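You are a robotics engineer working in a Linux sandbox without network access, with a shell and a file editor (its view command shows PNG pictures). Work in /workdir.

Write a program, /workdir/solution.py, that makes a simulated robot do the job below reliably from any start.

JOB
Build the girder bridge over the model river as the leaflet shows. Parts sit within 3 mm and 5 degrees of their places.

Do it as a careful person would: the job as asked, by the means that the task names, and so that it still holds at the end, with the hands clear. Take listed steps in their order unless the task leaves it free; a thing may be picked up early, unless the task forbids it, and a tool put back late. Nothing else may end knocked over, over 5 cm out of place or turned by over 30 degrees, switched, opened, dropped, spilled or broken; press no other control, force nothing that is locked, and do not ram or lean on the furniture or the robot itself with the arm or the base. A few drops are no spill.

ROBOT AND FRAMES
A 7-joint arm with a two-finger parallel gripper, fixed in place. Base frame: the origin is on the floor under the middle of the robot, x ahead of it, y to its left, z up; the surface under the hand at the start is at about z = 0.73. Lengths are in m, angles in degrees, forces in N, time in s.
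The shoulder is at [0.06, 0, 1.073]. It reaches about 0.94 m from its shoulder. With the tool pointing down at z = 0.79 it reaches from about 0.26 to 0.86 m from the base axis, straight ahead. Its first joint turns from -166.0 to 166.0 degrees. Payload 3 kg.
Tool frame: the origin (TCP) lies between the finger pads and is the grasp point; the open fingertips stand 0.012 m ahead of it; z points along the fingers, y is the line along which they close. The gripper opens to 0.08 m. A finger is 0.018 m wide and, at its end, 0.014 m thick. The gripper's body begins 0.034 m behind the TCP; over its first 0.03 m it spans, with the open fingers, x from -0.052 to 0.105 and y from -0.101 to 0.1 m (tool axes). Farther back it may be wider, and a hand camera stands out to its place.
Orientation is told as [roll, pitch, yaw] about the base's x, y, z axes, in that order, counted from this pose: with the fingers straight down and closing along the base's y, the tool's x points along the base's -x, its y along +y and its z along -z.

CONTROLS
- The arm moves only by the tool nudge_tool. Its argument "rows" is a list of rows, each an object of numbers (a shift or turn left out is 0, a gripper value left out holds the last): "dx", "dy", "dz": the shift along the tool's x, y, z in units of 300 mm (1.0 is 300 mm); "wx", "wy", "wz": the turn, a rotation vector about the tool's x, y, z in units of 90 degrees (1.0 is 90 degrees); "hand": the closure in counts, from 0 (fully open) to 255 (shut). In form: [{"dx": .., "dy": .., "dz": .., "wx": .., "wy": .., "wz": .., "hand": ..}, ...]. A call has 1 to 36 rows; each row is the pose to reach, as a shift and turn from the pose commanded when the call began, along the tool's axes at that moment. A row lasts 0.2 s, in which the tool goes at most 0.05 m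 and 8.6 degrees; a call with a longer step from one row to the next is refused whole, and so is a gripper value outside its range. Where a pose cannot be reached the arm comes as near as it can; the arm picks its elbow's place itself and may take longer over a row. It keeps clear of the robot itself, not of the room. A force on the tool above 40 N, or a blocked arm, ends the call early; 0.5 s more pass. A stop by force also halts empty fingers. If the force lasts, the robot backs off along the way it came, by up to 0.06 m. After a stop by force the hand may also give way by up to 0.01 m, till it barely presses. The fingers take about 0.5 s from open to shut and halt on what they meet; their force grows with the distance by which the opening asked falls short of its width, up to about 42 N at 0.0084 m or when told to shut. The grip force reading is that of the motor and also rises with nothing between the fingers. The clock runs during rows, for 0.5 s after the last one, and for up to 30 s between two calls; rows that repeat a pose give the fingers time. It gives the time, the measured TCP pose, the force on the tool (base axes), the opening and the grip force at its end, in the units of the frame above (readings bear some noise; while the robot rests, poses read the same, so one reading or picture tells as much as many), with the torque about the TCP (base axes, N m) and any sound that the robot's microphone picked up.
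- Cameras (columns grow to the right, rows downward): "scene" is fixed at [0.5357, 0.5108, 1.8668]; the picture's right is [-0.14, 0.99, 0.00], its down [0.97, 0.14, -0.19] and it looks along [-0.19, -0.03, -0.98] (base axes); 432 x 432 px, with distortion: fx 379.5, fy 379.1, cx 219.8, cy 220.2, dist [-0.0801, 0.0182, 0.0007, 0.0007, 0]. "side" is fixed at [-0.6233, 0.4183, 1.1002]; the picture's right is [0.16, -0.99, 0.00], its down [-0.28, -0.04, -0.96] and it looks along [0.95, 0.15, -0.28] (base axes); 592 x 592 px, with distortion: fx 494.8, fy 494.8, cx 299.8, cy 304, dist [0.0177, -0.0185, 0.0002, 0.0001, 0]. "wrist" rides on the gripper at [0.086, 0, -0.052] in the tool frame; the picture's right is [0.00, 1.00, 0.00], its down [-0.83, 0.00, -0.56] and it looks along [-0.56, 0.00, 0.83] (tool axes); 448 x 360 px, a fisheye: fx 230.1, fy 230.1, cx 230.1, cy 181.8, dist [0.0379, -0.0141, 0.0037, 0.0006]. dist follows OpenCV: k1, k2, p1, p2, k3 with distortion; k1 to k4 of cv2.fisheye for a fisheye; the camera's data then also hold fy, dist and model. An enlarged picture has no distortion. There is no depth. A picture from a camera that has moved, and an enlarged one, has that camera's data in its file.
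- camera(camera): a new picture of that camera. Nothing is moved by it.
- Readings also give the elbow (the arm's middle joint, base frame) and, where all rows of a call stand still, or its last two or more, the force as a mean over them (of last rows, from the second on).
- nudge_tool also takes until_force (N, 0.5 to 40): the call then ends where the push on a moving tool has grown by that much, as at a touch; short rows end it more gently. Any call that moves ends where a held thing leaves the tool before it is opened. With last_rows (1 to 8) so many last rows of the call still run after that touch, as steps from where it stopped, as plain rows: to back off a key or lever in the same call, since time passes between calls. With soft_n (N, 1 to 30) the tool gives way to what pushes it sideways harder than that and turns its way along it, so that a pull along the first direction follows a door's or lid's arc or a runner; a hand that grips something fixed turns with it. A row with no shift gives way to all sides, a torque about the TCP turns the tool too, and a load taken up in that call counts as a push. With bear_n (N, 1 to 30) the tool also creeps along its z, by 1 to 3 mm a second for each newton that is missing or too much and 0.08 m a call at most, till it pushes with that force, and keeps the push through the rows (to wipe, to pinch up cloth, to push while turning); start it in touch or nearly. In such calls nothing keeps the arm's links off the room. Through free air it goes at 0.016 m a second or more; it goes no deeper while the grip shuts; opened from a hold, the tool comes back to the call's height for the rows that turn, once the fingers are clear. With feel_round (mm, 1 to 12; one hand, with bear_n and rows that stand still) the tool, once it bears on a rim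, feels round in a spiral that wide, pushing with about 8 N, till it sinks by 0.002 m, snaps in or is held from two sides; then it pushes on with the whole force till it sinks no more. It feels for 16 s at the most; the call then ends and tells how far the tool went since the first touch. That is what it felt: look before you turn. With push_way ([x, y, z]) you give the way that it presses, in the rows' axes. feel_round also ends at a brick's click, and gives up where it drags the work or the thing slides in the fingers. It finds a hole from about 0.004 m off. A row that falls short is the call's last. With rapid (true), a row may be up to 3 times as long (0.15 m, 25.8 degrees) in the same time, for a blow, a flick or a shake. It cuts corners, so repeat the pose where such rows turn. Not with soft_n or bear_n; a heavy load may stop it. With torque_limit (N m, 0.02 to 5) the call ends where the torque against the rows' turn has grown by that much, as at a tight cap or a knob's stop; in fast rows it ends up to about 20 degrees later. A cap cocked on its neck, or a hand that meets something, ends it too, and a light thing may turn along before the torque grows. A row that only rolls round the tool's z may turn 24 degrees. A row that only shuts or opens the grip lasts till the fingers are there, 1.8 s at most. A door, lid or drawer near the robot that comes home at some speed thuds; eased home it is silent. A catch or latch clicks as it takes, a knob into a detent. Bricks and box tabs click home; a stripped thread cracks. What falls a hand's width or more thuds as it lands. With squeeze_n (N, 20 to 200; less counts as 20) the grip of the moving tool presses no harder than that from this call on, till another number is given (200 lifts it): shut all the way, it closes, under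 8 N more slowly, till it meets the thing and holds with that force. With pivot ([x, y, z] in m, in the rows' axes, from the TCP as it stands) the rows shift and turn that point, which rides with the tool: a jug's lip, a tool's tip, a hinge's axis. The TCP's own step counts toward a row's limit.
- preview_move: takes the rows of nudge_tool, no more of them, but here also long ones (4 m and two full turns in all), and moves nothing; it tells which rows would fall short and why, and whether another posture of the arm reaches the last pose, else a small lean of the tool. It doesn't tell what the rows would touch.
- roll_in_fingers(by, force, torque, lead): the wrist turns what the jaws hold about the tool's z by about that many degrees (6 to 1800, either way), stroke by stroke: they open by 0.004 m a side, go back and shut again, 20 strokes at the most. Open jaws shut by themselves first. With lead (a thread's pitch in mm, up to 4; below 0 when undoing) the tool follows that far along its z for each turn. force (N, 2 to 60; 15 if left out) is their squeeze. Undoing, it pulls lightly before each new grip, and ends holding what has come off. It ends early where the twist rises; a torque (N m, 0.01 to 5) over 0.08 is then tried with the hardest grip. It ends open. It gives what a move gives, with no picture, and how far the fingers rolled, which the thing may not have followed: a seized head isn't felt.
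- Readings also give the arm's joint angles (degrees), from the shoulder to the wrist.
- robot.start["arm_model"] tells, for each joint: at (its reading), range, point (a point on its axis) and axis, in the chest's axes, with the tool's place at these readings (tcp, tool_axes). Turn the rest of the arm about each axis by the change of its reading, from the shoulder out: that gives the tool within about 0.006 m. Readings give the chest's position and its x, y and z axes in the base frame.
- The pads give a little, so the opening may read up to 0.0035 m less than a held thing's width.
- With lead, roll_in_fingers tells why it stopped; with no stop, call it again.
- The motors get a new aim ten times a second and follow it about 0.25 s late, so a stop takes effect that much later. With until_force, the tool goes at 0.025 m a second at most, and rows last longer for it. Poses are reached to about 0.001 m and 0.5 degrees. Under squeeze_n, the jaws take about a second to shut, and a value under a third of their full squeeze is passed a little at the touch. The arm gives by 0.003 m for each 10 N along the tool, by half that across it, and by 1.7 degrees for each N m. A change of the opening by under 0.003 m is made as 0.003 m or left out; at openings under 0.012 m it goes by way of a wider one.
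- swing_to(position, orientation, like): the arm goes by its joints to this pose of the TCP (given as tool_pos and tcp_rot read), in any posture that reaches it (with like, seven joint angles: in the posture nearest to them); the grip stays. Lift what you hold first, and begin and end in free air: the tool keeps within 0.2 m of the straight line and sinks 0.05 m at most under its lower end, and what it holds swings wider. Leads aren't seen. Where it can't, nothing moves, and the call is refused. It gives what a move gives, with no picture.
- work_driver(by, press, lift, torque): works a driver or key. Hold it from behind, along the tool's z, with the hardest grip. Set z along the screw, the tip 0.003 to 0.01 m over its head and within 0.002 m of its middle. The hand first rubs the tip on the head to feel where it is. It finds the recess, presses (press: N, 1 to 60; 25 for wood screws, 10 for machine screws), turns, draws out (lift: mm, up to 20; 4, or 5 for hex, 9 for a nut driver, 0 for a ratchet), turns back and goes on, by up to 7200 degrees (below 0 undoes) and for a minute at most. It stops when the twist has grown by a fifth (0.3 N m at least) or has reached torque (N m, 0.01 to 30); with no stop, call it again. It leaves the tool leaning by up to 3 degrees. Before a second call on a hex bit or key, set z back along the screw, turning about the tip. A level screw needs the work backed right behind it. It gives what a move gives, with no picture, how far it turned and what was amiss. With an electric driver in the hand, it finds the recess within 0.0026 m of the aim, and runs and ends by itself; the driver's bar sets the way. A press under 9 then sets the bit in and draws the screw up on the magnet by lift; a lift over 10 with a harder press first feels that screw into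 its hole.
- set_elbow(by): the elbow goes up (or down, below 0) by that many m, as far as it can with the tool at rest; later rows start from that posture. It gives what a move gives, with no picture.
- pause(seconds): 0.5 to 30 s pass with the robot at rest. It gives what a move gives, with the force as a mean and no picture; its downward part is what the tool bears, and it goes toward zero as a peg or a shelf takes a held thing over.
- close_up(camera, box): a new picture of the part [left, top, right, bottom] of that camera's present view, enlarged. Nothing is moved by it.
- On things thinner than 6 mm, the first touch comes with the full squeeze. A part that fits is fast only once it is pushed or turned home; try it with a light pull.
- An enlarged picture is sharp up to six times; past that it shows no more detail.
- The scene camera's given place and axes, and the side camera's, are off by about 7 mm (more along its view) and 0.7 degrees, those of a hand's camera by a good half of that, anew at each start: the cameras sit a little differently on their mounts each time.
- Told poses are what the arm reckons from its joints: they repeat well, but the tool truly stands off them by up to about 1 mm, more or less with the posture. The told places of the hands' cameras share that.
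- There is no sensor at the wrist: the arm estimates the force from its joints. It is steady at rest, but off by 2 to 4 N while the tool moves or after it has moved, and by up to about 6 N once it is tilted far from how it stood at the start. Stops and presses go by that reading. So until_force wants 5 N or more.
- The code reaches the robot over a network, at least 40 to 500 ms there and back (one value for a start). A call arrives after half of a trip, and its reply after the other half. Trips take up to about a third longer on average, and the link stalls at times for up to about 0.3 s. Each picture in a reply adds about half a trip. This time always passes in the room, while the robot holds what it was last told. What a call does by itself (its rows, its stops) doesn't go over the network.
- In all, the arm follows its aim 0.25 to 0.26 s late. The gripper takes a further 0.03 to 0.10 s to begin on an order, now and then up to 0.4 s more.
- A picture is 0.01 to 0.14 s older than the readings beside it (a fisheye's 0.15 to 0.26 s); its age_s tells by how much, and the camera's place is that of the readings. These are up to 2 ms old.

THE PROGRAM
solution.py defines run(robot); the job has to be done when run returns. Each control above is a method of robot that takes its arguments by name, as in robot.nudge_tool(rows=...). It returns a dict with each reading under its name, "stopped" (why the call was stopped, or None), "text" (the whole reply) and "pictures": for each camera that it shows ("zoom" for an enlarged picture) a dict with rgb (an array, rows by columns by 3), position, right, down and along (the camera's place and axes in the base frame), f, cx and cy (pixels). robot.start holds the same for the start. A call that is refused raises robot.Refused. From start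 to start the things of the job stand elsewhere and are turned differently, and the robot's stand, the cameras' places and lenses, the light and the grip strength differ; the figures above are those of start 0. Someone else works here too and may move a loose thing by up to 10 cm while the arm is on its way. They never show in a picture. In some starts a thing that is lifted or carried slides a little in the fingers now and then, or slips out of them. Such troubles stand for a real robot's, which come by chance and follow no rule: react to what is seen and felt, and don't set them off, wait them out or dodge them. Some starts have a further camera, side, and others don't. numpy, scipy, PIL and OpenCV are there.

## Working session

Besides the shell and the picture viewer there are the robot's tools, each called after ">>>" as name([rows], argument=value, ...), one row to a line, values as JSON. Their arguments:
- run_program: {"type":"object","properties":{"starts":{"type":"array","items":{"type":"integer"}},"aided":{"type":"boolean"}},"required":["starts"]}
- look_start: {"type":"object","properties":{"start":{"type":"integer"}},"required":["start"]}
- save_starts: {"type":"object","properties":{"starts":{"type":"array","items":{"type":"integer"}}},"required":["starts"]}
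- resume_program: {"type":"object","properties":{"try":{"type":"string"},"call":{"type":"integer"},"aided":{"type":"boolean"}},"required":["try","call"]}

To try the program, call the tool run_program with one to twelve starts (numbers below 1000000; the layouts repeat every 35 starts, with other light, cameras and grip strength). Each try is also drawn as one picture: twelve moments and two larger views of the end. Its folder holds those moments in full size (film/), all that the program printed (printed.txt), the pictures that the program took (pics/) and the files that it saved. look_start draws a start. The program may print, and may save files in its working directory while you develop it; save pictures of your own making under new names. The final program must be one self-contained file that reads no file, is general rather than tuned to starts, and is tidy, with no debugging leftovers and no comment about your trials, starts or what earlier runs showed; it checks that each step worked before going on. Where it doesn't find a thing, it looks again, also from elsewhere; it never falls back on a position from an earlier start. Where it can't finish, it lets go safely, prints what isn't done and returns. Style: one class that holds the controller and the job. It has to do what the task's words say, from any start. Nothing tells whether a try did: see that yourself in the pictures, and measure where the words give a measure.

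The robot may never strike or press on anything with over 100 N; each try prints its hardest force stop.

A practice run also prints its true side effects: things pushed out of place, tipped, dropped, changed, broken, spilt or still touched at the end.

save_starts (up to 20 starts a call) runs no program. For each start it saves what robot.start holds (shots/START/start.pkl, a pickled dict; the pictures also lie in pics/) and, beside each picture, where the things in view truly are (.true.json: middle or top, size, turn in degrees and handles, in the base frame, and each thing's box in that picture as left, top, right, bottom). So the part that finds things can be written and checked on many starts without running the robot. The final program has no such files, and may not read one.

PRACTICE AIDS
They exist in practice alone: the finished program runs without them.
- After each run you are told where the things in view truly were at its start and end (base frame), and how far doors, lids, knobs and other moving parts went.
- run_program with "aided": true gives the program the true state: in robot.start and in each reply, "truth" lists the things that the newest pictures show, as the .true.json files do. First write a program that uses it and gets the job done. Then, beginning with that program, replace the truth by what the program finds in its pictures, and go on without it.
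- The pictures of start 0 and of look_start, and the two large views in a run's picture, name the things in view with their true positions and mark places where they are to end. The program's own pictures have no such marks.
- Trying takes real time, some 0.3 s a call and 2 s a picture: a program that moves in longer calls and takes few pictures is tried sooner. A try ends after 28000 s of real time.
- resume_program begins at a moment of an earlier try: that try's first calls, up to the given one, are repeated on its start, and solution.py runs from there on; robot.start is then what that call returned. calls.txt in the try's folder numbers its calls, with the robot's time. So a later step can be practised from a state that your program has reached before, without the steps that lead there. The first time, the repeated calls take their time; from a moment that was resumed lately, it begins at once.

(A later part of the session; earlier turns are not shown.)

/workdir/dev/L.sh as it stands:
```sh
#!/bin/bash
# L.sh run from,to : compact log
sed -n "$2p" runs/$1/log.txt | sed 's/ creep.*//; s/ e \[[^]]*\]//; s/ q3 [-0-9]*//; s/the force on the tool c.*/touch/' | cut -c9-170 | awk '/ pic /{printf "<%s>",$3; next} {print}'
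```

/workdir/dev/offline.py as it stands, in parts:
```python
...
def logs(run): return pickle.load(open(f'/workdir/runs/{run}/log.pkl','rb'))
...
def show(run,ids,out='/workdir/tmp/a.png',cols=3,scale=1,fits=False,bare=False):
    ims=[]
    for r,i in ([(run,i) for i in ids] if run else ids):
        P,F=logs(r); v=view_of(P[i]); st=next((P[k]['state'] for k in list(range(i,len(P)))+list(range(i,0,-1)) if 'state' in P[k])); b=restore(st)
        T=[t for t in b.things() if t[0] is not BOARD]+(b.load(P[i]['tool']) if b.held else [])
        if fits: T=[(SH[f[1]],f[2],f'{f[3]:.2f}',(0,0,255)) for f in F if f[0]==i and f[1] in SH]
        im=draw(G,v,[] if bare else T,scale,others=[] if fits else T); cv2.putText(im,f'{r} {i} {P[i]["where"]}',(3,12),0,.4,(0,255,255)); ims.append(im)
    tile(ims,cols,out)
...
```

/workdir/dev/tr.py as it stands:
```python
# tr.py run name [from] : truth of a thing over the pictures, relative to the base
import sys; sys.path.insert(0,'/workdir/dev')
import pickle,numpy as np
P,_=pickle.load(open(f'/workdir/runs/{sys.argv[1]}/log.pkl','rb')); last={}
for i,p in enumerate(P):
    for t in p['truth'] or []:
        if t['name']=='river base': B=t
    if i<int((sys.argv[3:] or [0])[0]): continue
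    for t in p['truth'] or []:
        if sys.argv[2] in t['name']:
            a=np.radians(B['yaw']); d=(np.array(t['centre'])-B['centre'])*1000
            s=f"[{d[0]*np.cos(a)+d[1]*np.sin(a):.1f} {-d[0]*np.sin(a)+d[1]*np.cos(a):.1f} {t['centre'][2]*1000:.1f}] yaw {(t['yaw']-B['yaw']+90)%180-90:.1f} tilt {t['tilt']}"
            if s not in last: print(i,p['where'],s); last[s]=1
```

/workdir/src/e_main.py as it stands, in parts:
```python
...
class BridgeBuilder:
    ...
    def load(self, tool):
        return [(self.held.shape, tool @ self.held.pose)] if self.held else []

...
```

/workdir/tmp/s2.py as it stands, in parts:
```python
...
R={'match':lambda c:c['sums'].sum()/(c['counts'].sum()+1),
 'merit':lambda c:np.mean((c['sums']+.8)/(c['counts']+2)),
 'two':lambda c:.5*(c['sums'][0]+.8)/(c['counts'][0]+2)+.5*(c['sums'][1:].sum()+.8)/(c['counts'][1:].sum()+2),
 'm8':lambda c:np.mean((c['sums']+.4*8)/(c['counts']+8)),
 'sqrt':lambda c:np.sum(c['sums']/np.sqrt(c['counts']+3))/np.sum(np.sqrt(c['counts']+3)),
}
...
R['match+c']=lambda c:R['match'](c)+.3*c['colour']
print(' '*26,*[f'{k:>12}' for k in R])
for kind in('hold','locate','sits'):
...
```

```bash
cd /workdir && dev/L.sh 015_start119 355,432; python dev/tr.py 015_start119 railing 78
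```

```text
<78>  #266 nudge 6 [] t=399.9 [404.6 461.6 896.4] [-0.2, -0.5, 52.7] F [0 -3 -1] w 64.4 
<79>  sits_right track True [-0.2 -0.2 -0.1 -0.1 -0.1 0] [444.3 448.5 830][-0.2 -0.1 52.5] m=0.71/0.59 n=1351
== complete railing 11
  plan 1.14 grasp [28 0 30][180 0 0] open 20.0 direct
  #269 nudge 16 [] t=404.9 [728 293.4 817.5] [0.5, 0.0, 127.4] F [-1 0 -4] w 20.2 
<80>  #271 nudge 6 [] t=407.0 [696.7 271.1 817.7] [0.2, 0.4, 127.9] F [-1 0 -5] w 20.2 
<81>  locate railing True [0.1 -0.6 1.1 0.3 0.3 -0.1] [678 290.7 739.2][-0.3 0.1 -52.4] m=0.67/0.59 n=706
  #273 nudge 2 [] t=408.6 [695.4 270.3 817.9] [-0.2, 0.2, 127.9] F [1 1 -3] w 20.2 
  #274 nudge 5 ['until'] t=411.2 [696 269.5 768] [-0.1, 0.1, 127.4] F [0 0 -1] w 20.2 
  #275 nudge 2 ['squee'] t=412.4 [695.9 269.4 768] [-0.1, 0.1, 127.4] F [0 0 -1] w 4.4 
  #276 nudge 4 [] t=413.8 [695.9 269.8 790.6] [-0.1, 0.1, 127.4] F [0 0 -3] w 4.4 
  #277 nudge 15 [] t=417.5 [462.9 399.7 896] [0.0, -0.3, 52.6] F [-1 -2 -2] w 4.4 
<82>  hold [0.1 0 -0.5 0.2 0 -0.4] m=0.78/0.73 n=209
  base [-0.1 -0.2 -0.4 0.2 0 -0.1] m=0.62
  #279 nudge 3 ['until'] t=419.7 [463.7 397.8 874.5] [0.0, -0.2, 51.7] F [-1 0 0] w 4.4 
<83>  hold [0.2 0 -0.1 0 0.2 -0.1] m=0.74/0.69 n=204
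  base [0 0.1 -0.4 0 0 0] m=0.61
  #281 nudge 2 [] t=421.3 [463.2 399.1 870.8] [0.0, -0.2, 51.7] F [1 -1 -1] w 4.4 
  #282 nudge 2 ['until'] t=422.4 [463.9 398.2 859.9] [0.5, 0.0, 52.2] F [0 1 -1] w 4.4 
  #283 nudge 2 [] t=423.6 [463.8 398.1 859.9] [0.5, 0.1, 52.2] F [0 1 -2] w 10.4 
  #284 nudge 5 [] t=425.3 [463.8 397.4 910.3] [0.5, 0.0, 52.2] F [-1 -1 -2] w 10.5 
<84>  #286 nudge 6 [] t=427.3 [496 372.8 910.1] [0.5, 0.0, 52.2] F [-2 1 -2] w 10.5 
  #287 set_e 0 ['by'] t=428.2 [495.8 372.9 910.1] [0.5, 0.0, 52.2] F [-2 1 -2] w 10.5 
<85>  sits_right railing False [-3 -0.8 -1.8 -0.3 2.4 0] [478.9 418.2 828.6][-0.3 2.3 52.4] m=0.23/0.21 n=732
!! build_in the railing does not seem to sit right [0.77, 0.77, 0.78, 0.77, 0.78, 0.78, 0.71, 0.68]
== recover 12
  #289 nudge 2 [] t=429.9 [495.8 372.9 910] [0.5, 0.0, 52.2] F [-2 1 -2] w 17.5 
  #290 nudge 1 [] t=430.7 [495.8 373.1 912.2] [0.5, 0.0, 52.2] F [-2 0 -4] w 17.5 
== rescan 12
  #292 nudge 7 [] t=433.3 [452 392.5 994.8] [-0.1, -1.1, 45.1] F [0 -1 -3] w 80.1 
  #293 set_e 0 ['by'] t=434.3 [452 392.5 994.7] [-0.1, -1.1, 45.1] F [0 -1 -3] w 80.1 
<86>  #296 nudge 8 [] t=436.9 [524.1 465 990.5] [-0.1, 20.9, 45.2] F [0 -1 -3] w 80.1 
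<87>  base [-0.3 -0.8 0.2 0 0 0] m=0.54
  sits_right railing False [12.2 0.2 0.5 0.3 1.7 -0.6] [488 430.1 831][0.3 1.7 51.8] m=0.13/0.23 n=922
  sits_right railing False [12.2 0.2 0.5 0.3 1.7 -0.6] [488 430.1 831][0.3 1.7 51.8] m=0.13/0.23 n=922
  loose railing [539.4 373.3 736][95.6 0.2 -132.6] 0.75
== complete railing 11
  plan 1.62 grasp [42 0 30][180 0 0] open 20.0 direct
  #299 nudge 18 [] t=446.5 [213.8 721 816.2] [-0.1, -0.1, 133.5] F [0 -2 -2] w 20.1 
<88>  #301 nudge 6 [] t=448.6 [241.8 749.5 817.1] [0.0, -0.1, 133.4] F [-1 -2 -3] w 20.1 
<89>  locate railing True [0.3 -1 0.7 -0.6 0 0] [212.2 777.9 739.3][-0.5 0.2 -46.6] m=0.72/0.68 n=716
  #303 nudge 2 [] t=450.2 [242.4 749.1 817.2] [-0.3, 0.3, 133.4] F [-1 -2 -2] w 20.1 
  #304 nudge 5 ['until'] t=452.7 [242.1 749.5 769] [-0.1, -0.1, 133.4] F [-1 -1 0] w 20.1 
  #305 nudge 2 ['squee'] t=454.0 [242.2 749.4 768.9] [-0.1, -0.1, 133.4] F [-1 -2 0] w 4.9 
  #306 nudge 4 [] t=455.4 [242.2 749.6 791] [-0.1, -0.1, 133.4] F [0 1 -2] w 4.9 
  #307 nudge 18 [] t=459.7 [454.6 387.7 896.6] [0.0, -0.5, 52.5] F [-1 0 -3] w 4.9 
<90>  hold [-0.6 0 0.5 -0.8 0 -0.1] m=0.88/0.79 n=198
  base [0.2 0.5 -0.2 0 0 0] m=0.63
  #309 nudge 3 ['until'] t=461.9 [455.1 387.1 874.7] [-1.0, -0.3, 51.9] F [-1 0 -1] w 4.9 
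<91>  hold [0.3 0 -0.6 -0.1 -0.1 0] m=0.84/0.79 n=160
  base [-0.3 0.4 -0.3 0 0 0] m=0.61
  #311 nudge 2 [] t=463.6 [455.5 387.8 872.2] [-1.0, -0.3, 52.4] F [-2 0 -3] w 4.9 
  #312 nudge 2 ['until'] t=464.6 [455.1 388.1 861.3] [-0.7, 0.2, 52.4] F [0 -3 -1] w 4.9 
  #313 nudge 2 [] t=465.7 [454.7 387 860.3] [-0.7, 0.2, 52.4] F [1 -1 -2] w 11.1 
  #314 nudge 5 [] t=467.3 [454.6 387.7 910.4] [-0.7, 0.2, 52.5] F [1 0 -1] w 11.1 
<92>  #316 nudge 6 [] t=469.4 [423.2 412.6 910.2] [-0.7, 0.2, 52.4] F [0 0 -2] w 11.1 
<93>  sits_right railing True [0.1 -0.2 0.8 -0.2 0 0.1] [480 420.7 830.8][-0.2 0 52.5] m=0.64/0.55 n=747
== complete railing 12
!! approach there is no way to grip the railing []
== recover 12
  #318 nudge 2 [] t=489.0 [423.2 412.6 910.2] [-0.7, 0.2, 52.4] F [0 0 -2] w 18.0 
  #319 nudge 1 [] t=489.8 [423 412.1 911.7] [-0.7, 0.2, 52.4] F [0 1 -1] w 18.0 
78 build_in [118.8 387.2 758.0] yaw 81.0 tilt 0
78 build_in [20.5 -279.6 758.0] yaw 75.0 tilt 0
82 measure [2.5 -43.8 887.0] yaw 1.0 tilt 1
83 measure [1.5 -45.8 865.0] yaw 0.0 tilt 1
84 build_in [0.5 -47.8 901.0] yaw 0.0 tilt 2
85 look_aside [0.5 -88.4 901.0] yaw 0.0 tilt 2
86 look [1.2 -100.6 733.0] yaw -5.0 tilt 91
90 measure [0.3 -44.2 886.0] yaw 0.0 tilt 1
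91 measure [0.1 -45.6 864.0] yaw 0.0 tilt 0
92 build_in [0.9 -45.0 850.0] yaw 0.0 tilt 0
```

```bash
cd /workdir && python -c "
import sys; sys.path.insert(0,'dev')
from offline import *
show(None,[('015_start119',i) for i in (83,84)],bare=True,scale=1.5,cols=2)
"; grep -n "#28[2-9]" runs/015_start119/log.txt | cut -c1-200; sed -n 280,290p runs/015_start119/calls.txt | cut -c1-300
```

```text
379:[ 1372]   #282 nudge 2 ['until'] t=422.4 [463.9 398.2 859.9] [0.5, 0.0, 52.2] e [-0.2 -0.7 0.5 -0.2 -0.1 0.1] F [0 1 -1] w 4.4 q3 -25 
380:[ 1385]   #283 nudge 2 [] t=423.6 [463.8 398.1 859.9] [0.5, 0.1, 52.2] e [-0.1 -0.7 0.5 -0.2 0 0.1] F [0 1 -2] w 10.4 q3 -25 
381:[ 1392]   #284 nudge 5 [] t=425.3 [463.8 397.4 910.3] [0.5, 0.0, 52.2] e [0.4 -0.8 0.1 -0.2 -0.1 0.1] F [-1 -1 -2] w 10.5 q3 -28 
382:[ 1394]   #285 pic 84 creep [0.3 0.1 -0.3 0 0 0]
383:[ 1399]   #286 nudge 6 [] t=427.3 [496 372.8 910.1] [0.5, 0.0, 52.2] e [0.2 -1.3 0.1 -0.2 -0.1 0.1] F [-2 1 -2] w 10.5 q3 -30 
384:[ 1402]   #287 set_e 0 ['by'] t=428.2 [495.8 372.9 910.1] [0.5, 0.0, 52.2] e [0 0 0 0 0 0] F [-2 1 -2] w 10.5 q3 -30 
385:[ 1404]   #288 pic 85 creep [-0.2 0.3 -0.1 0 0 0]
389:[ 1409]   #289 nudge 2 [] t=429.9 [495.8 372.9 910] [0.5, 0.0, 52.2] e [0 0 0.1 0 0 0] F [-2 1 -2] w 17.5 q3 -30 
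280 419.8 s close_up
281 421.3 s nudge_tool
282 422.4 s nudge_tool
283 423.6 s nudge_tool
284 425.3 s nudge_tool
285 425.4 s close_up
286 427.3 s nudge_tool
287 428.2 s set_elbow
288 428.4 s close_up
289 429.9 s nudge_tool
290 430.7 s nudge_tool
```

View /workdir/tmp/a.png

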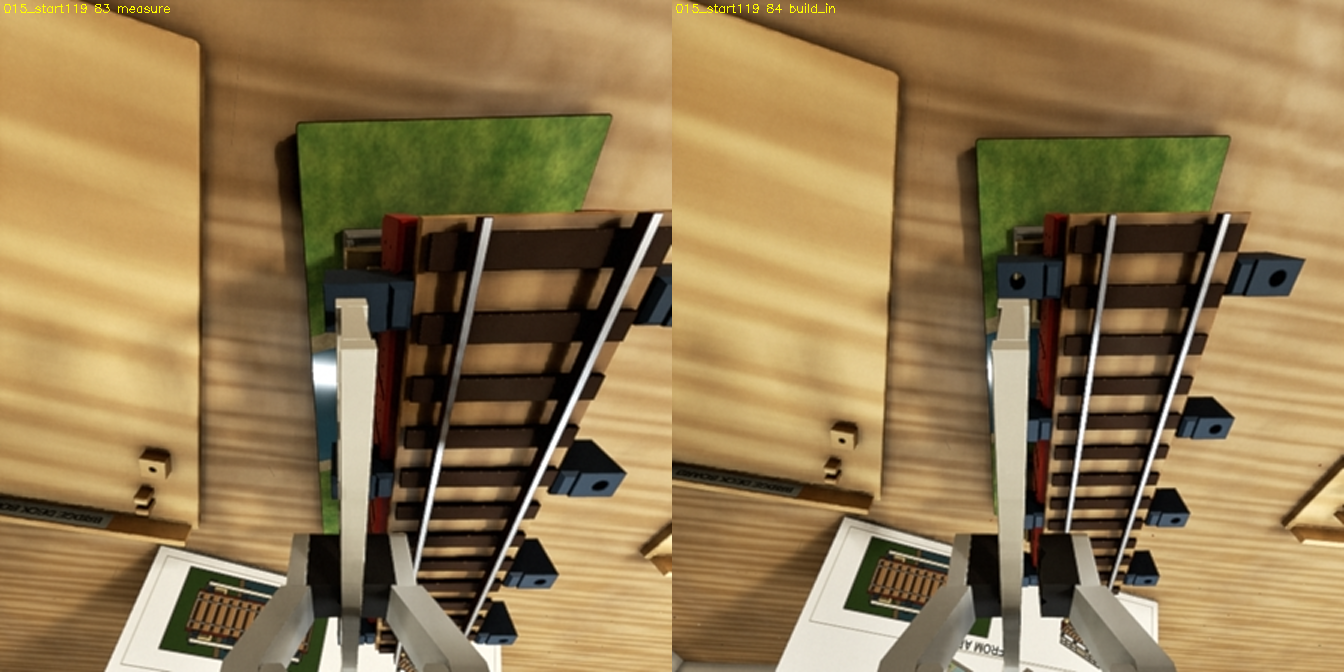

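```bash
cd /workdir && dev/L.sh 015_start109 138,275 | grep -v "^  #[0-9]* nudge\|^  base" | cut -c1-170; python dev/tr.py 015_start109 cap 0
```

```text
<32>  base [-0.3 -0.9 0.7 -0.1 0 -0.2] m=0.60
  sits_right cap True [0 0.2 1.3 0.2 -0.2 0.3] [475.9 488.4 793.9][0.2 -0.2 -16.1] m=0.62/0.53 n=755
  sits_right cap False [0.4 1.9 0.2 -0.5 -1.2 0.3] [428.7 326.8 792.8][-0.5 -1.2 -16.1] m=0.16/0.16 n=642
  loose cap [469.8 481.5 825.6][173.4 -12.1 168.4] 0.28
  ?? UNKNOWN cap [0.043, 0.665, 0.746] -15.0 0
== complete cap 3
  plan 8.12 grasp [-28 0 -6.4][0 30 0] open 52.0 berth
<33>  #106 nudge 6 [] t=206.6 [497.6 471.2 857.4] [8.8, 42.2, -7.1] F [0 0 0] w 52.0 
<34>  locate cap True [-3.1 3.1 4.3 -7.3 -3.8 1.5] [472.6 484.5 821.1][166.5 -8.7 166.2] m=0.55/0.47 n=219
  plan 8.12 grasp [-28 0 -6.4][0 30 0] open 52.0 berth
<35>  #111 nudge 6 [] t=212.5 [498.4 469.9 852.9] [17.4, 37.3, -5.2] F [1 0 -1] w 52.0 
<36>  locate cap True [-3.6 -2.4 5.9 -0.6 2.9 -0.8] [474.9 483 814.3][165.6 -11.3 167.6] m=0.52/0.43 n=190
  plan 8.12 grasp [-28 0 -6.4][0 30 0] open 52.0 berth
<37>  #116 nudge 6 [] t=218.4 [500.3 467.6 845.4] [18.6, 40.1, -3.0] F [1 0 -1] w 52.0 
<38>  locate cap True [-4.8 1.2 1.1 9.4 4.9 -1.8] [479.7 483.4 812.6][174.4 -15.8 170.4] m=0.52/0.41 n=220
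  plan 8.11 grasp [-28 0 -6.4][0 30 0] open 52.0 berth
<39>  #121 nudge 6 [] t=224.4 [507 474.1 847.9] [7.7, 45.4, -5.8] F [0 1 0] w 52.0 
<40>  locate cap True [-2.1 2 2.7 -6.1 5.6 2.9] [481.4 485.4 809.6][169 -21.8 168.1] m=0.58/0.52 n=169
!! approach there is no way to grip the cap [0.25, 0.55, 0.31, 0.27, 0.34, 0.25, 0.33, 0.22]
== recover 3
== rescan 3
<41>  #129 nudge 9 [] t=234.7 [528 502 991.3] [0.1, 20.7, 19.5] F [1 0 1] w 80.1 
<42>  base [0.2 -0.1 -0.1 0 0 0] m=0.61
  sits_right cap True [0 0.2 1.2 0.3 -0.2 0.3] [475.8 488.1 793.7][0.3 -0.2 -16.2] m=0.62/0.54 n=755
  sits_right cap False [0 1.4 2.2 -0.6 -3.5 0] [427.9 326.2 794.6][-0.6 -3.5 -16.4] m=0.15/0.13 n=792
  loose cap [467.8 480.8 825.5][174.3 -8.3 167.5] 0.36
  ?? UNKNOWN cap [0.043, 0.665, 0.746] -15.0 0
== complete cap 3
  plan 8.16 grasp [-28 0 -6.4][0 30 0] open 52.0 berth
<43>  #134 nudge 6 [] t=269.2 [494.7 471.4 859.6] [7.5, 38.1, -8.8] F [1 0 0] w 52.0 
<44>  locate cap True [0.4 4.3 2.8 0.2 -7.1 2.4] [468.1 485.4 823.1][174.8 -1.5 164.4] m=0.47/0.36 n=198
  plan 8.13 grasp [-28 0 -6.4][0 30 0] open 52.0 berth
<45>  #139 nudge 6 [] t=275.1 [494.9 475.3 852.6] [5.8, 31.5, -12.4] F [0 0 0] w 52.0 
<46>  locate cap False [-2.4 -3 0.6 1.9 9.5 0.4] [469.5 481.9 822.2][176.7 -11 164.7] m=0.30/0.46 n=224
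!! approach the cap is not where it was [0.27, 0.47, 0.33, 0.25, 0.33, 0.28, 0.29, 0.26]
== recover 3
== rescan 3
<47>  #147 nudge 10 [] t=285.4 [525.6 502.2 990.4] [0.1, 21.3, 19.8] F [0 -1 1] w 80.1 
<48>  base [0 0.2 0.1 0 0 0] m=0.61
  sits_right cap True [0 0.2 1.1 0.3 -0.3 0.3] [476 488.1 793.7][0.3 -0.3 -16.2] m=0.63/0.54 n=755
  sits_right cap False [-0.3 0.9 3.3 -0.6 -3.4 -0.6] [427.8 325.9 795.8][-0.5 -3.4 -17] m=0.15/0.14 n=793
  loose cap [467.7 480.7 825.5][-175.2 7.5 -12.7] 0.37
  ?? UNKNOWN cap [0.043, 0.665, 0.746] -15.0 0
== complete cap 3
  plan 8.17 grasp [28 0 -6.4][0 30 180] open 52.0 berth
<49>  #152 nudge 6 [] t=319.6 [494.5 471.2 860.2] [6.2, 37.3, -9.5] F [2 1 1] w 52.0 
<50>  locate cap True [-0.8 -4.4 1.9 10.5 5.7 1.5] [467.7 485.4 824.1][-164.9 2.1 -15.2] m=0.53/0.40 n=201
  plan 8.12 grasp [28 0 -6.4][0 30 180] open 52.0 berth
<51>  #157 nudge 6 [] t=325.5 [492.8 469.6 853.9] [17.8, 30.8, -6.3] F [0 0 -1] w 52.0 
<52>  locate cap True [2.7 2.2 4.8 -11.8 -5.2 -1.1] [469.9 483.9 818.8][-176.5 7.1 -13.3] m=0.57/0.48 n=233
  plan 8.12 grasp [28 0 -6.4][0 30 180] open 52.0 berth
<53>  #162 nudge 6 [] t=331.5 [497.7 476.6 845.8] [4.1, 37.1, -11.2] F [2 0 0] w 52.0 
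<54>  locate cap True [4.9 -3 2.1 7.3 -5.7 0.9] [475.1 485.9 816.3][-169.2 12.8 -13.5] m=0.60/0.52 n=211
  plan 8.12 grasp [28 0 -6.4][0 30 180] open 52.0 berth
<55>  #167 nudge 6 [] t=337.4 [502.2 472.9 842.6] [14.4, 42.4, -6.3] F [1 0 0] w 52.0 
<56>  locate cap True [-1.7 1 3.1 3 0.7 -0.5] [472.8 486.1 813.5][-166.1 12 -13.2] m=0.46/0.47 n=182
!! pick the fingers did not close on the cap []
== recover 3
== rescan 3
<57>  #178 nudge 10 [] t=352.3 [526.7 501.7 990.6] [-0.2, 20.9, 19.5] F [2 -1 1] w 80.1 
<58>  base [0.3 -0.3 -0.5 0 0 0.1] m=0.58
  sits_right cap True [-0.1 0.5 0.8 0.3 -0.4 1.5] [475.5 488.2 793][0.3 -0.4 -14.8] m=0.61/0.53 n=755
  sits_right cap False [-0.3 1.4 2.1 -0.5 -2.9 0.1] [427.6 326 794.1][-0.5 -3 -16.3] m=0.14/0.13 n=799
  ?? UNKNOWN cap [0.043, 0.665, 0.746] -15.0 0
== complete cap 3
== search 3
== rescan 3
<59>  #184 nudge 9 [] t=384.7 [525.3 501.9 990.5] [-0.1, 21.1, 19.6] F [0 0 0] w 80.1 
<60>  base [-0.3 0.1 0.2 0 0 0] m=0.59
  sits_right cap True [-0.1 0.2 1.4 0.2 -0.2 1.5] [475.5 488.2 793.8][0.3 -0.3 -14.8] m=0.63/0.54 n=755
  sits_right cap False [0 1.3 1.2 -0.6 -3.2 0.2] [428.1 326.1 793.4][-0.6 -3.2 -16.1] m=0.15/0.14 n=800
  ?? UNKNOWN cap [0.043, 0.665, 0.746] -15.0 0
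== rescan 3
  #188 set_e 0 ['by'] t=416.0 [166.9 643.7 994.7] [0.1, -1.3, 80.6] F [0 -1 0] w 80.1 
<61>  #191 nudge 18 [] t=420.8 [112.4 682.6 990.5] [0.2, 21.0, -179.5] F [0 0 1] w 80.1 
<62>  loose cap [43.6 664.7 737.9][1.4 0.2 75.6] 0.36
== complete cap 3
  plan 0.46 grasp [0 0 13.5][180 0 180] open 52.0 direct
<63>  #196 nudge 6 [] t=438.1 [45.8 664.7 818.1] [1.5, 0.0, 75.6] F [1 -2 0] w 52.0 
<64>  locate cap True [-0.3 -0.4 0.3 -2.1 -0.4 -0.2] [43.9 664.4 738.2][-0.7 -0.2 75.4] m=0.56/0.54 n=774
0 g [-135.5 -463.3 746.0] yaw -89.0 tilt 0
0 g [242.0 219.2 746.0] yaw 57.0 tilt 0
27 measure [-85.8 -1.7 824.0] yaw 0.0 tilt 0
28 measure [-85.4 0.5 813.0] yaw 0.0 tilt 0
29 build_in [-85.7 1.4 800.0] yaw 0.0 tilt 0
57 look [-85.4 0.5 800.0] yaw 1.0 tilt 0
65 measure [85.2 0.5 827.0] yaw 0.0 tilt 0
66 measure [84.2 0.2 813.0] yaw 0.0 tilt 0
67 build_in [84.5 -0.7 800.0] yaw 0.0 tilt 0
80 measure [85.7 -1.4 800.0] yaw 0.0 tilt 0
82 measure [85.7 -1.4 801.0] yaw 1.0 tilt 2
83 measure [84.8 -1.7 800.0] yaw 1.0 tilt 0
85 measure [83.5 -1.0 800.0] yaw 0.0 tilt 0
87 measure [84.2 0.2 800.0] yaw 1.0 tilt 0
90 measure [79.1 -0.2 802.0] yaw 2.0 tilt 5
90 measure [-85.4 0.5 800.0] yaw 0.0 tilt 0
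91 measure [85.2 0.5 800.0] yaw 1.0 tilt 0
101 build_in [-85.2 -0.5 800.0] yaw 0.0 tilt 0
107 build_in [84.2 0.2 800.0] yaw 0.0 tilt 0
```

```bash
cd /workdir && dev/L.sh 015_start114 127,232 | sed 's/  #[0-9]* nudge.*//' | grep -v "^$\|^  base" | cut -c1-170; python dev/tr.py 015_start114 cap 0; dev/L.sh 015_start108 305,470 | sed 's/  #[0-9]* nudge.*//' | grep -v "^$\|^  base" | cut -c1-170;
```

```text
== complete cap 2
  plan 0.24 grasp [0 0 13.5][180 0 180] open 52.0 direct
<31>
<32>  locate cap True [-1.2 1.2 -1.4 0.9 0.4 0] [650.1 141.2 738.9][-0.5 -0.2 44] m=0.55/0.56 n=804
<33>  hold [0.2 0 0.3 0.1 -0.3 -0.2] m=0.65/0.65 n=304
<34>  hold [0 0 0 0 0 0] m=0.64/0.63 n=304
<35>
<36>  sits_right cap False [-0.6 -0.8 0.2 -0.5 2.6 -0.4] [437.1 341.1 790.9][-0.5 2.5 147.3] m=0.57/0.55 n=749
!! build_in the cap does not seem to sit right [0.65, 0.37, 0.65, 0.35, 0.38, 0.33, 0.37, 0.45]
== recover 3
== rescan 3
  #115 set_e 0 ['by'] t=176.2 [406.6 314.8 994.9] [0.1, -0.8, 42.4] F [1 0 -1] w 79.9 
<37>
  #119 set_e 0 ['by'] t=179.4 [482.2 382.4 991] [-0.1, 20.9, 42.1] F [1 -1 -1] w 79.9 
<38>  base [1 0.1 1.3 -0.1 -0.1 -0.2] m=0.61
  sits_right cap True [0.1 0.2 0.9 -0.2 0.8 0.1] [435.9 341.7 792.7][-0.3 0.9 147.6] m=0.59/0.52 n=743
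  sits_right cap False [-5 -3.6 -0.5 0.1 -0.2 0.5] [533.7 485.5 791.7][0 -0.2 148] m=0.15/0.17 n=672
  ?? UNKNOWN cap [0.181, 0.76, 0.746] -126.0 9
== complete cap 3
  plan 8.99 grasp [14 0 -6.4][0 -30 180] open 52.0 berth
  #123 set_e 0 ['by'] t=215.6 [146.5 736 820.8] [-0.8, -21.3, 144.7] F [1 0 1] w 52.0 
<39>
<40>  locate cap True [-0.2 -0.5 2.1 0.7 -0.3 0.6] [180.9 759 746.9][179.9 9 144] m=0.66/0.56 n=248
== set_down 3
<41>  hold [5.5 0 10.7 -0.8 11.7 0.6] m=0.55/0.52 n=99
== complete cap 3
  plan 2.62 grasp [-28 0 16.4][180 -30 0] open 52.0 direct
<42>
<43>  locate cap False [5.1 0.1 -0.5 -3.3 -2 -2.2] [248.2 546.4 778.1][-51 86.9 -89.8] m=0.22/0.19 n=727
!! approach the cap is not where it was [0.19, 0.18, 0.18, 0.22, 0.14, 0.15, 0.12, 0.11]
== recover 3
== rescan 3
<44>
<45>  loose cap [278.6 520.7 738.4][-1.5 1.6 137.6] 0.4
== complete cap 3
  plan 0.20 grasp [0 0 13.5][180 0 180] open 52.0 direct
<46>
<47>  locate cap True [-1 1.4 1 1.2 -1.5 0] [278.3 519 739.4][-0.2 0 137.7] m=0.54/0.52 n=804
<48>  hold [0.6 0 0.4 0.2 -0.2 -0.1] m=0.62/0.60 n=304
<49>  hold [0 0 0 0.1 0 0.1] m=0.60/0.57 n=304
<50>
<51>  sits_right cap True [0.1 -0.6 1 -0.3 -0.4 0.3] [528.2 484.9 792.6][-0.3 -0.4 147.8] m=0.63/0.63 n=739
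0 g [127.1 441.4 746.0] yaw -3.0 tilt 9
0 g [-135.2 -289.3 746.0] yaw 77.0 tilt 0
33 measure [-84.9 -1.5 826.0] yaw 0.0 tilt 0
34 measure [-85.1 0.7 812.0] yaw 1.0 tilt 1
35 build_in [-84.6 -0.1 800.0] yaw 1.0 tilt 0
41 set_down [-14.8 267.0 812.0] yaw -10.0 tilt 90
42 look_aside [-21.1 230.7 746.0] yaw -9.0 tilt 0
48 measure [88.0 2.3 827.0] yaw 0.0 tilt 0
49 measure [85.7 2.0 812.0] yaw 0.0 tilt 0
50 build_in [85.7 2.0 800.0] yaw 1.0 tilt 0
56 build_in [86.3 1.2 800.0] yaw 1.0 tilt 0
62 build_in [85.4 0.6 800.0] yaw 0.0 tilt 0
<68>
<69>  locate cross beam True [1 -1 0.5 -7.3 -0.3 -0.4] [482.3 231.9 736.4][90.8 0.1 -131.9] m=0.75/0.74 n=409
  plan 11.27 grasp [0 17.9 7][90 0 -30] open 28.0 berth
<70>
<71>  locate cross beam True [-0.4 -0.2 -0.1 0.8 -0.1 -0.2] [482.6 232.1 736.1][90.8 0.3 -131.9] m=0.72/0.70 n=320
== set_down 9
<72>  hold [-0.1 0.4 0.1 -0.2 -0.1 -0.1] m=0.75/0.77 n=76
== complete cross beam 9
  plan 1.97 grasp [0 0 16.4][180 30 0] open 26.0 direct
<73>
<74>  locate cross beam False [22.7 -0.1 4.2 -1.2 2.2 -1.2] [521.7 189.1 813.8][29.2 -87.3 -165.3] m=0.21/0.19 n=56
!! approach the cross beam is not where it was [0.07, 0.05, 0.06, 0.07, 0.06, 0.08, 0.06, 0.21]
== recover 9
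== rescan 9
<75>
<76>  loose cross beam [512.3 181.8 743.7][87.9 0.6 -170.8] 0.75
== complete cross beam 9
  plan 6.90 grasp [0 10.4 7][90 0 -30] open 28.0 berth
  #257 set_e 0 ['by'] t=435.0 [518.5 146.9 822.1] [2.6, -30.3, 8.0] F [1 1 1] w 28.1 
<77>
<78>  locate cross beam True [0.7 0.1 -0.5 2.1 -0.2 0.4] [511.7 181.1 743.8][90 0.2 -171] m=0.73/0.71 n=336
== set_down 9
<79>  hold [0.3 -0.1 -0.3 0.1 0 0] m=0.73/0.73 n=52
== complete cross beam 9
  plan 1.90 grasp [0 0 16.4][180 30 0] open 26.0 direct
<80>
<81>  locate cross beam False [-7.3 7.6 0.4 5.9 1.8 -0.8] [583 134.4 784][26.7 -88.1 -110.2] m=0.10/0.16 n=72
!! approach the cross beam is not where it was [0.02, 0.1, 0.08, 0.02, 0.02, 0.03, 0.02, 0.07]
== recover 9
== rescan 9
<82>
<83>  loose cross beam [546.5 107.1 744.2][87.6 -0.8 31.2] 0.7
== complete cross beam 9
  plan 6.84 grasp [0 10.4 7][-90 0 -150] open 28.0 berth
<84>
<85>  locate cross beam True [-0.5 -0.5 0 1.3 -0.2 -0.5] [546.2 106.8 743.7][88.9 -0.3 30.9] m=0.77/0.73 n=340
== set_down 9
<86>  hold [-0.3 -0.2 -0.2 0 -0.2 0] m=0.70/0.69 n=61
== complete cross beam 9
  plan 1.84 grasp [0 0 16.4][180 30 180] open 26.0 direct
<87>
<88>  locate cross beam True [4.8 1.6 4.8 7.8 -0.4 -0.1] [573.6 148.9 786.4][1.5 89.5 -50.8] m=0.69/0.65 n=69
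  plan 1.77 grasp [0 0 16.4][180 30 180] open 26.0 direct
<89>
<90>  locate cross beam True [-1.1 0.7 0.7 -0.6 1.1 1.6] [574.6 148.8 787.5][109.7 88.2 58] m=0.65/0.68 n=93
!! pick the fingers did not close on the cross beam []
== recover 9
== rescan 9
<91>
<92>  loose cross beam [538.2 120.9 743][86.4 -1.4 38.1] 0.7
== complete cross beam 9
  plan 7.41 grasp [28 10.4 10][-90 0 150] open 34.0 berth
<93>
<94>  locate cross beam True [0.1 1.9 -0.4 0.9 -0.2 -1] [537.9 121.3 744.9][87.3 -0.4 37.9] m=0.74/0.68 n=315
== set_down 9
  #331 set_e 0 ['by'] t=567.3 [568.8 136.6 848.6] [0.8, -59.9, 44.8] F [2 0 1] w 18.5 
<95>  hold [0.8 0 -0.6 0.7 -0.1 -1.2] m=0.71/0.62 n=118
  #337 set_e 0 ['by'] t=576.0 [567.6 136.7 888] [2.5, -59.6, 42.8] F [2 -1 0] w 24.8 
== complete cross beam 9
  plan 1.56 grasp [0 0 16.5][180 -35 180] open 26.0 direct
  #340 set_e 0 ['by'] t=582.2 [607.4 168.5 899.4] [-0.4, -55.0, 135.4] F [3 -2 1] w 24.8 
<96>
  #343 set_e 0 ['by'] t=586.6 [579.7 141 899.3] [0.0, -54.6, 135.1] F [2 1 1] w 24.8 
<97>  locate cross beam True [-20.3 0.3 -2.5 0.6 -0.2 0.3] [565.1 153.3 789.9][-120.2 -89.7 -104.3] m=0.71/0.68 n=410
  plan 1.99 grasp [0 0 16.4][180 30 0] open 26.0 direct
<98>
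<99>  locate cross beam True [1.7 -0.7 -0.1 0.2 0.1 -0.1] [565.6 153.9 791.7][-8.7 -89.9 144.4] m=0.78/0.74 n=94
<100>  hold [1 0 2.3 -0.3 2.1 0] m=0.77/0.77 n=71
```

```bash
cd /workdir && dev/L.sh 015_start108 316,334; python - <<'E'
import sys; sys.path.insert(0,'dev')
from offline import *
P,_=logs('015_start108')
for i in (72,73,74,79,80,86,87,88,89,90,95,96,97):
    print(i,[ (t['centre'],t['yaw'],t['tilt']) for t in P[i]['truth'] if 'beam' in t['name'] and t['centre'][2]<0.82 and t['centre'][1]<0.3])
show(None,[('015_start108',i) for i in (72,73,74,87,89,90)],bare=False)
E
```

```text
  #233 nudge 7 ['until'] t=392.2 [478.1 237.5 753.7] [-0.1, -29.8, 48.2] F [2 0 2] w 28.4 
  #234 nudge 2 ['squee'] t=393.6 [478 237.5 754.2] [-0.2, -30.3, 48.3] F [2 0 3] w 12.5 
  #235 nudge 4 [] t=395.2 [477.7 237.2 776.2] [-0.3, -30.3, 48.3] F [0 1 0] w 12.5 
== set_down 9
  #236 nudge 22 [] t=400.4 [536.8 178.8 819.4] [-0.7, 60.2, -45.7] F [3 0 0] w 12.5 
<72>  hold [-0.1 0.4 0.1 -0.2 -0.1 -0.1] m=0.75/0.77 n=76
  #238 nudge 2 ['until'] t=402.4 [536.1 177.4 807.6] [0.0, 59.6, -44.5] F [2 -1 0] w 12.5 
  #239 nudge 3 ['until'] t=404.2 [536.6 177.4 790.3] [-0.1, 59.6, -45.0] F [4 -1 3] w 12.5 stopped in row 3: touch
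  #240 nudge 2 [] t=405.6 [536.6 177.4 790.3] [-0.1, 59.6, -45.0] F [4 0 2] w 18.5 
  #241 nudge 5 [] t=407.4 [535.9 177.3 840.3] [-0.1, 59.6, -45.0] F [3 -2 1] w 18.5 
== complete cross beam 9
  plan 1.97 grasp [0 0 16.4][180 30 0] open 26.0 direct
  #243 nudge 16 [] t=411.9 [559.8 169 875.1] [0.0, 60.0, 44.9] F [0 0 0] w 25.7 
<73>  #245 nudge 6 [] t=414.5 [530.7 197.7 876.3] [-0.2, 59.8, 44.7] F [0 0 -1] w 25.7 
<74>  locate cross beam False [22.7 -0.1 4.2 -1.2 2.2 -1.2] [521.7 189.1 813.8][29.2 -87.3 -165.3] m=0.21/0.19 n=56
!! approach the cross beam is not where it was [0.07, 0.05, 0.06, 0.07, 0.06, 0.08, 0.06, 0.21]
72 [([0.526, 0.194, 0.819], 135.0, 91)]
73 [([0.512, 0.191, 0.744], -103.0, 90)]
74 [([0.512, 0.191, 0.744], -103.0, 90)]
79 []
80 [([0.552, 0.099, 0.744], -135.0, 90)]
86 []
87 [([0.545, 0.114, 0.744], -135.0, 90)]
88 [([0.545, 0.114, 0.744], -135.0, 90)]
89 [([0.545, 0.114, 0.744], -135.0, 90)]
90 [([0.545, 0.114, 0.744], -135.0, 90)]
95 []
96 [([0.572, 0.147, 0.79], -135.0, 90)]
97 [([0.572, 0.147, 0.79], -135.0, 90)]
```

View /workdir/tmp/a.png

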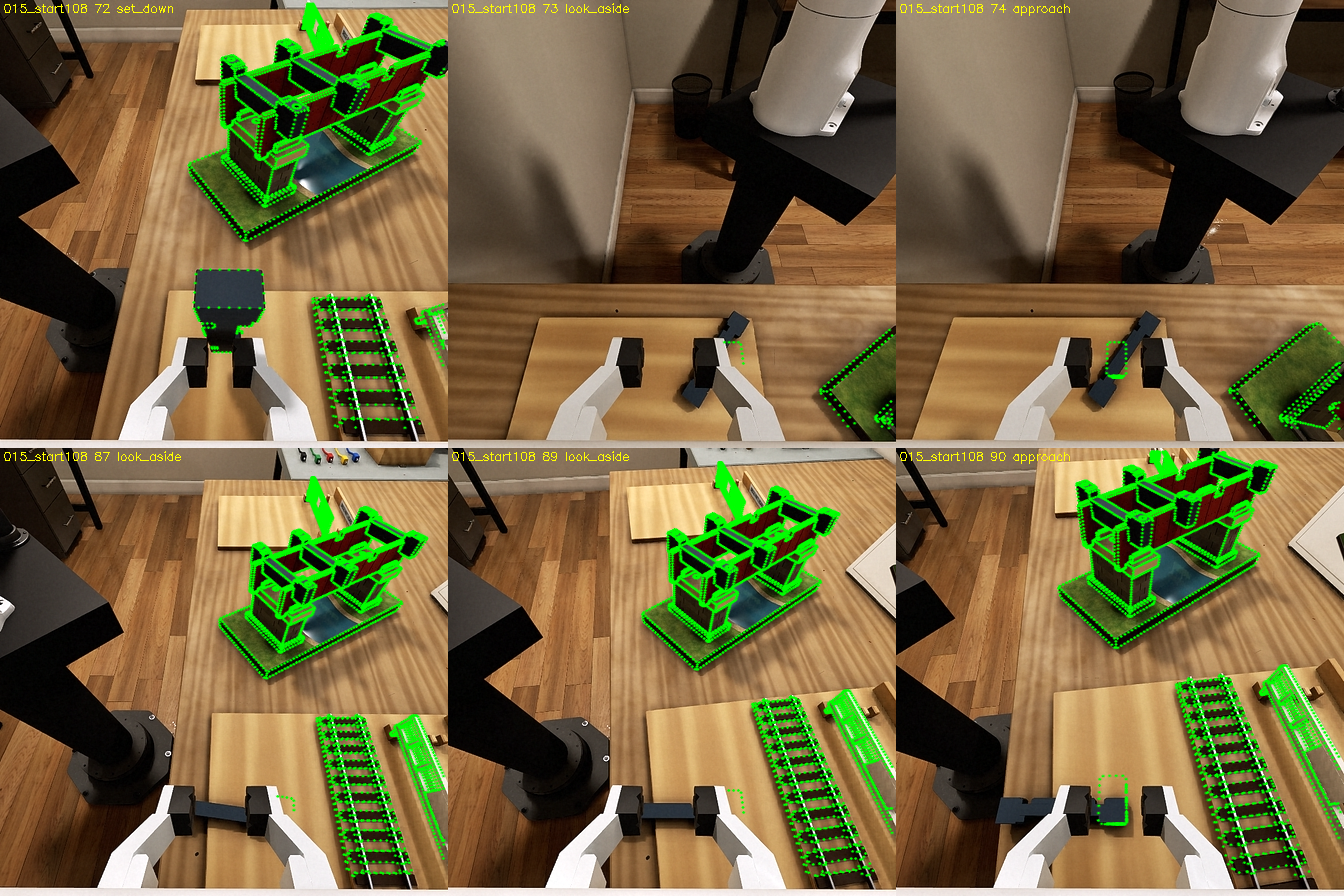

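```bash
cd /workdir && python - <<'E'
s=open('tmp/s2.py').read()
i=s.index("R={"); j=s.index("print(' '*26")
s=s[:i]+'''R={'two':lambda c:.5*(c['sums'][0]+.8)/(c['counts'][0]+2)+.5*(c['sums'][1:].sum()+.8)/(c['counts'][1:].sum()+2)}
for b in (.15,.25,.35,.45): R[f's{b}']=lambda c,b=b:(c['sums']-b*c['counts']).sum()/100
for b in (.25,.35): R[f'w{b}']=lambda c,b=b:(c['sums']-b*c['counts'])@(1,3,1)/100
'''+s[j:]
open('tmp/s3.py','w').write(s)
E
python tmp/s3.py 2>/dev/null
```

```text
                                    two        s0.15        s0.25        s0.35        s0.45        w0.25        w0.35
hold   pier       n= 20     0/ 0.141     1/-0.003     1/-0.003     1/-0.002     1/-0.000     1/-0.064     1/-0.062   [0.9 0.3 0.4 0.1 0.3 0. ]
hold   cap        n= 20     0/ 0.131     0/ 0.359     0/ 0.366     0/ 0.373     0/ 0.380     0/ 0.815     0/ 0.838   [0.9 0.1 0.5 0.1 0.4 0. ]
hold   girder     n= 23     7/-0.020     3/-0.203     2/-0.178     4/-0.153     4/-0.128     1/-0.550     2/-0.471   [0.7 0.3 0.7 0.2 0.4 0.1]
hold   cross beam n= 44     0/ 0.052     0/ 0.055     0/ 0.073     0/ 0.093     0/ 0.097     0/ 0.134     0/ 0.146   [0.8 0.1 0.6 0.1 0.4 0. ]
hold   track      n= 11     0/ 0.031     0/ 0.174     0/ 0.170     0/ 0.166     0/ 0.162     0/ 0.132     0/ 0.159   [0.5 0.1 0.4 0.1 0.2 0. ]
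hold   railing    n= 18     6/-0.136     7/-0.287     6/-0.234     5/-0.181     5/-0.128     5/-0.176     5/-0.123   [1.9 0.2 1.3 0.2 1.4 0. ]
locate pier       n= 16     0/ 0.059     0/ 0.250     0/ 0.247     0/ 0.244     0/ 0.241     0/ 0.296     0/ 0.293   [1.  0.8 0.5 0.4 0.3 0.3]
locate cap        n= 30     0/ 0.033     0/ 0.176     0/ 0.176     0/ 0.176     0/ 0.176     0/ 0.318     0/ 0.318   [0.8 0.7 0.7 0.7 0.5 0.3]
locate girder     n= 22     2/-0.064     3/-0.563     3/-0.478     3/-0.393     3/-0.308     3/-0.537     3/-0.542   [0.7 0.7 0.9 0.5 0.3 0.3]
locate cross beam n= 38     0/ 0.086     0/ 0.141     0/ 0.196     0/ 0.216     0/ 0.213     0/ 0.290     0/ 0.349   [0.9 0.9 0.8 0.6 0.5 0.3]
locate track      n= 31     1/-0.035     1/-0.120     0/ 0.008     1/-0.048     1/-0.104     1/-0.299     1/-0.409   [1.  0.6 0.4 0.3 0.3 0.3]
locate railing    n= 19     1/-0.041     0/ 0.007     0/ 0.014     1/-0.058     2/-0.138     0/ 0.085     0/ 0.092   [0.8 0.9 1.6 0.5 0.3 0.4]
sits   pier       n= 12     1/-0.040     2/-0.137     2/-0.137     2/-0.137     1/-0.137     2/-0.105     1/-0.105   [0.9 0.7 0.5 0.9 0.4 0.4]
sits   cap        n= 12     0/ 0.112     0/ 0.811     0/ 0.838     0/ 0.865     0/ 0.892     0/ 1.417     0/ 1.490   [0.9 0.6 0.4 0.5 0.4 0.4]
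sits   girder     n= 12     0/ 0.010     1/-0.178     1/-0.173     1/-0.168     1/-0.163     0/ 0.081     0/ 0.098   [0.5 0.6 0.5 0.4 0.3 0.4]
sits   cross beam n= 24     0/ 0.170     0/ 0.506     0/ 0.542     0/ 0.578     0/ 0.614     0/ 0.740     0/ 0.776   [1.1 0.8 0.4 0.7 0.2 0.3]
sits   track      n=  5     0/ 0.017     0/ 0.509     0/ 0.450     0/ 0.384     0/ 0.318     0/ 0.659     0/ 0.653   [0.8 0.5 0.3 0.4 0.3 0.2]
sits   railing    n= 11     0/ 0.074     1/-0.134     1/-0.062     0/ 0.010     0/ 0.082     0/ 0.127     0/ 0.197   [0.7 0.8 0.6 0.5 0.3 0.2]
```

```bash
cd /workdir && cat > tmp/s4.py <<'E'
import pickle,numpy as np
np.set_printoptions(suppress=True,precision=2,linewidth=200)
D=sum((pickle.load(open(f'/workdir/tmp/s1_{k}.pkl','rb')) for k in 'ab'),[])
f=lambda c:(c['sums']-.25*c['counts']).sum()
for d in D:
    if d['name']=='track' and d['kind']!='hold':
        c=d['c']; print(d['run'][4:],d['i'],d['kind'],'edge',np.array([f(c[0])-f(c[k]) for k in(-2,-1)]).round(),'col',round(c[0]['colour'],2),np.array([c[0]['colour']-c[k]['colour'] for k in(-2,-1)]),end=' | ' if D.index(d)%2 else '\n')
E
python tmp/s4.py 2>&1 | cut -c1-260
```

```text
start108 105 locate edge [70. 76.] col 0.89 [0.06 0.08]
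start108 109 sits edge [71. 46.] col 0.98 [0.1  0.19]
start109 128 locate edge [39. 53.] col 0.99 [0.04 0.13] | start109 130 locate edge [60. 74.] col 1.0 [0.06 0.13]
start109 132 locate edge [62. 57.] col 1.0 [0.05 0.1 ] | start109 134 locate edge [72. 50.] col 1.0 [0.09 0.08]
start109 138 locate edge [36. 59.] col 0.97 [0.05 0.14] | start109 140 locate edge [59. 83.] col 1.0 [0.06 0.36]
start109 142 locate edge [75. 80.] col 1.0 [0.06 0.14] | start109 144 locate edge [65. 71.] col 1.0 [0.15 0.08]
start109 148 locate edge [58. 40.] col 0.91 [0.03 0.11] | start109 150 locate edge [ 2. 49.] col 0.93 [0.07 0.02]
start109 152 locate edge [-54.  57.] col 0.96 [0.06 0.17] | start109 154 locate edge [44. 21.] col 0.96 [1.08 0.25]
start109 158 locate edge [33. 62.] col 1.0 [0.05 0.15] | start109 160 locate edge [62. 54.] col 1.0 [0.08 0.1 ]
start109 162 locate edge [65. 58.] col 1.0 [0.06 0.1 ] | start109 164 locate edge [75. 65.] col 1.0 [0.15 0.08]
start109 168 locate edge [56. 41.] col 0.89 [0.01 0.03] | start109 173 sits edge [65. 45.] col 1.0 [0.11 0.07] | start112 74 locate edge [53. 74.] col 1.0 [0.18 0.12] | start112 79 sits edge [52. 63.] col 0.91 [0.03 0.02] | start72 55 locate edge [ 1. 26.] col
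start114 89 locate edge [43. 62.] col 1.0 [0.14 0.14] | start114 91 locate edge [60. 62.] col 1.0 [0.11 0.12]
start116 77 locate edge [58. 69.] col 1.0 [0.14 0.12]
start116 79 locate edge [41. 33.] col 1.0 [0.06 0.1 ] | start116 81 locate edge [44. 43.] col 1.0 [0.05 0.15]
start116 83 locate edge [54.  9.] col 0.98 [0.03 0.12] | start116 87 locate edge [68. 51.] col 1.0 [0.12 0.2 ]
start116 91 sits edge [72. 58.] col 0.95 [0.11 0.1 ]
start119 79 sits edge [63. 80.] col 0.91 [0.12 0.  ] | start80 51 locate edge [26. 30.] col 0.48 [0.01 0.04] | start82 56 locate edge [17. 21.] col 0.5 [0.03 0.06] | start91 110 locate edge [28. 33.] col 0.49 [0.02 0.05]
```

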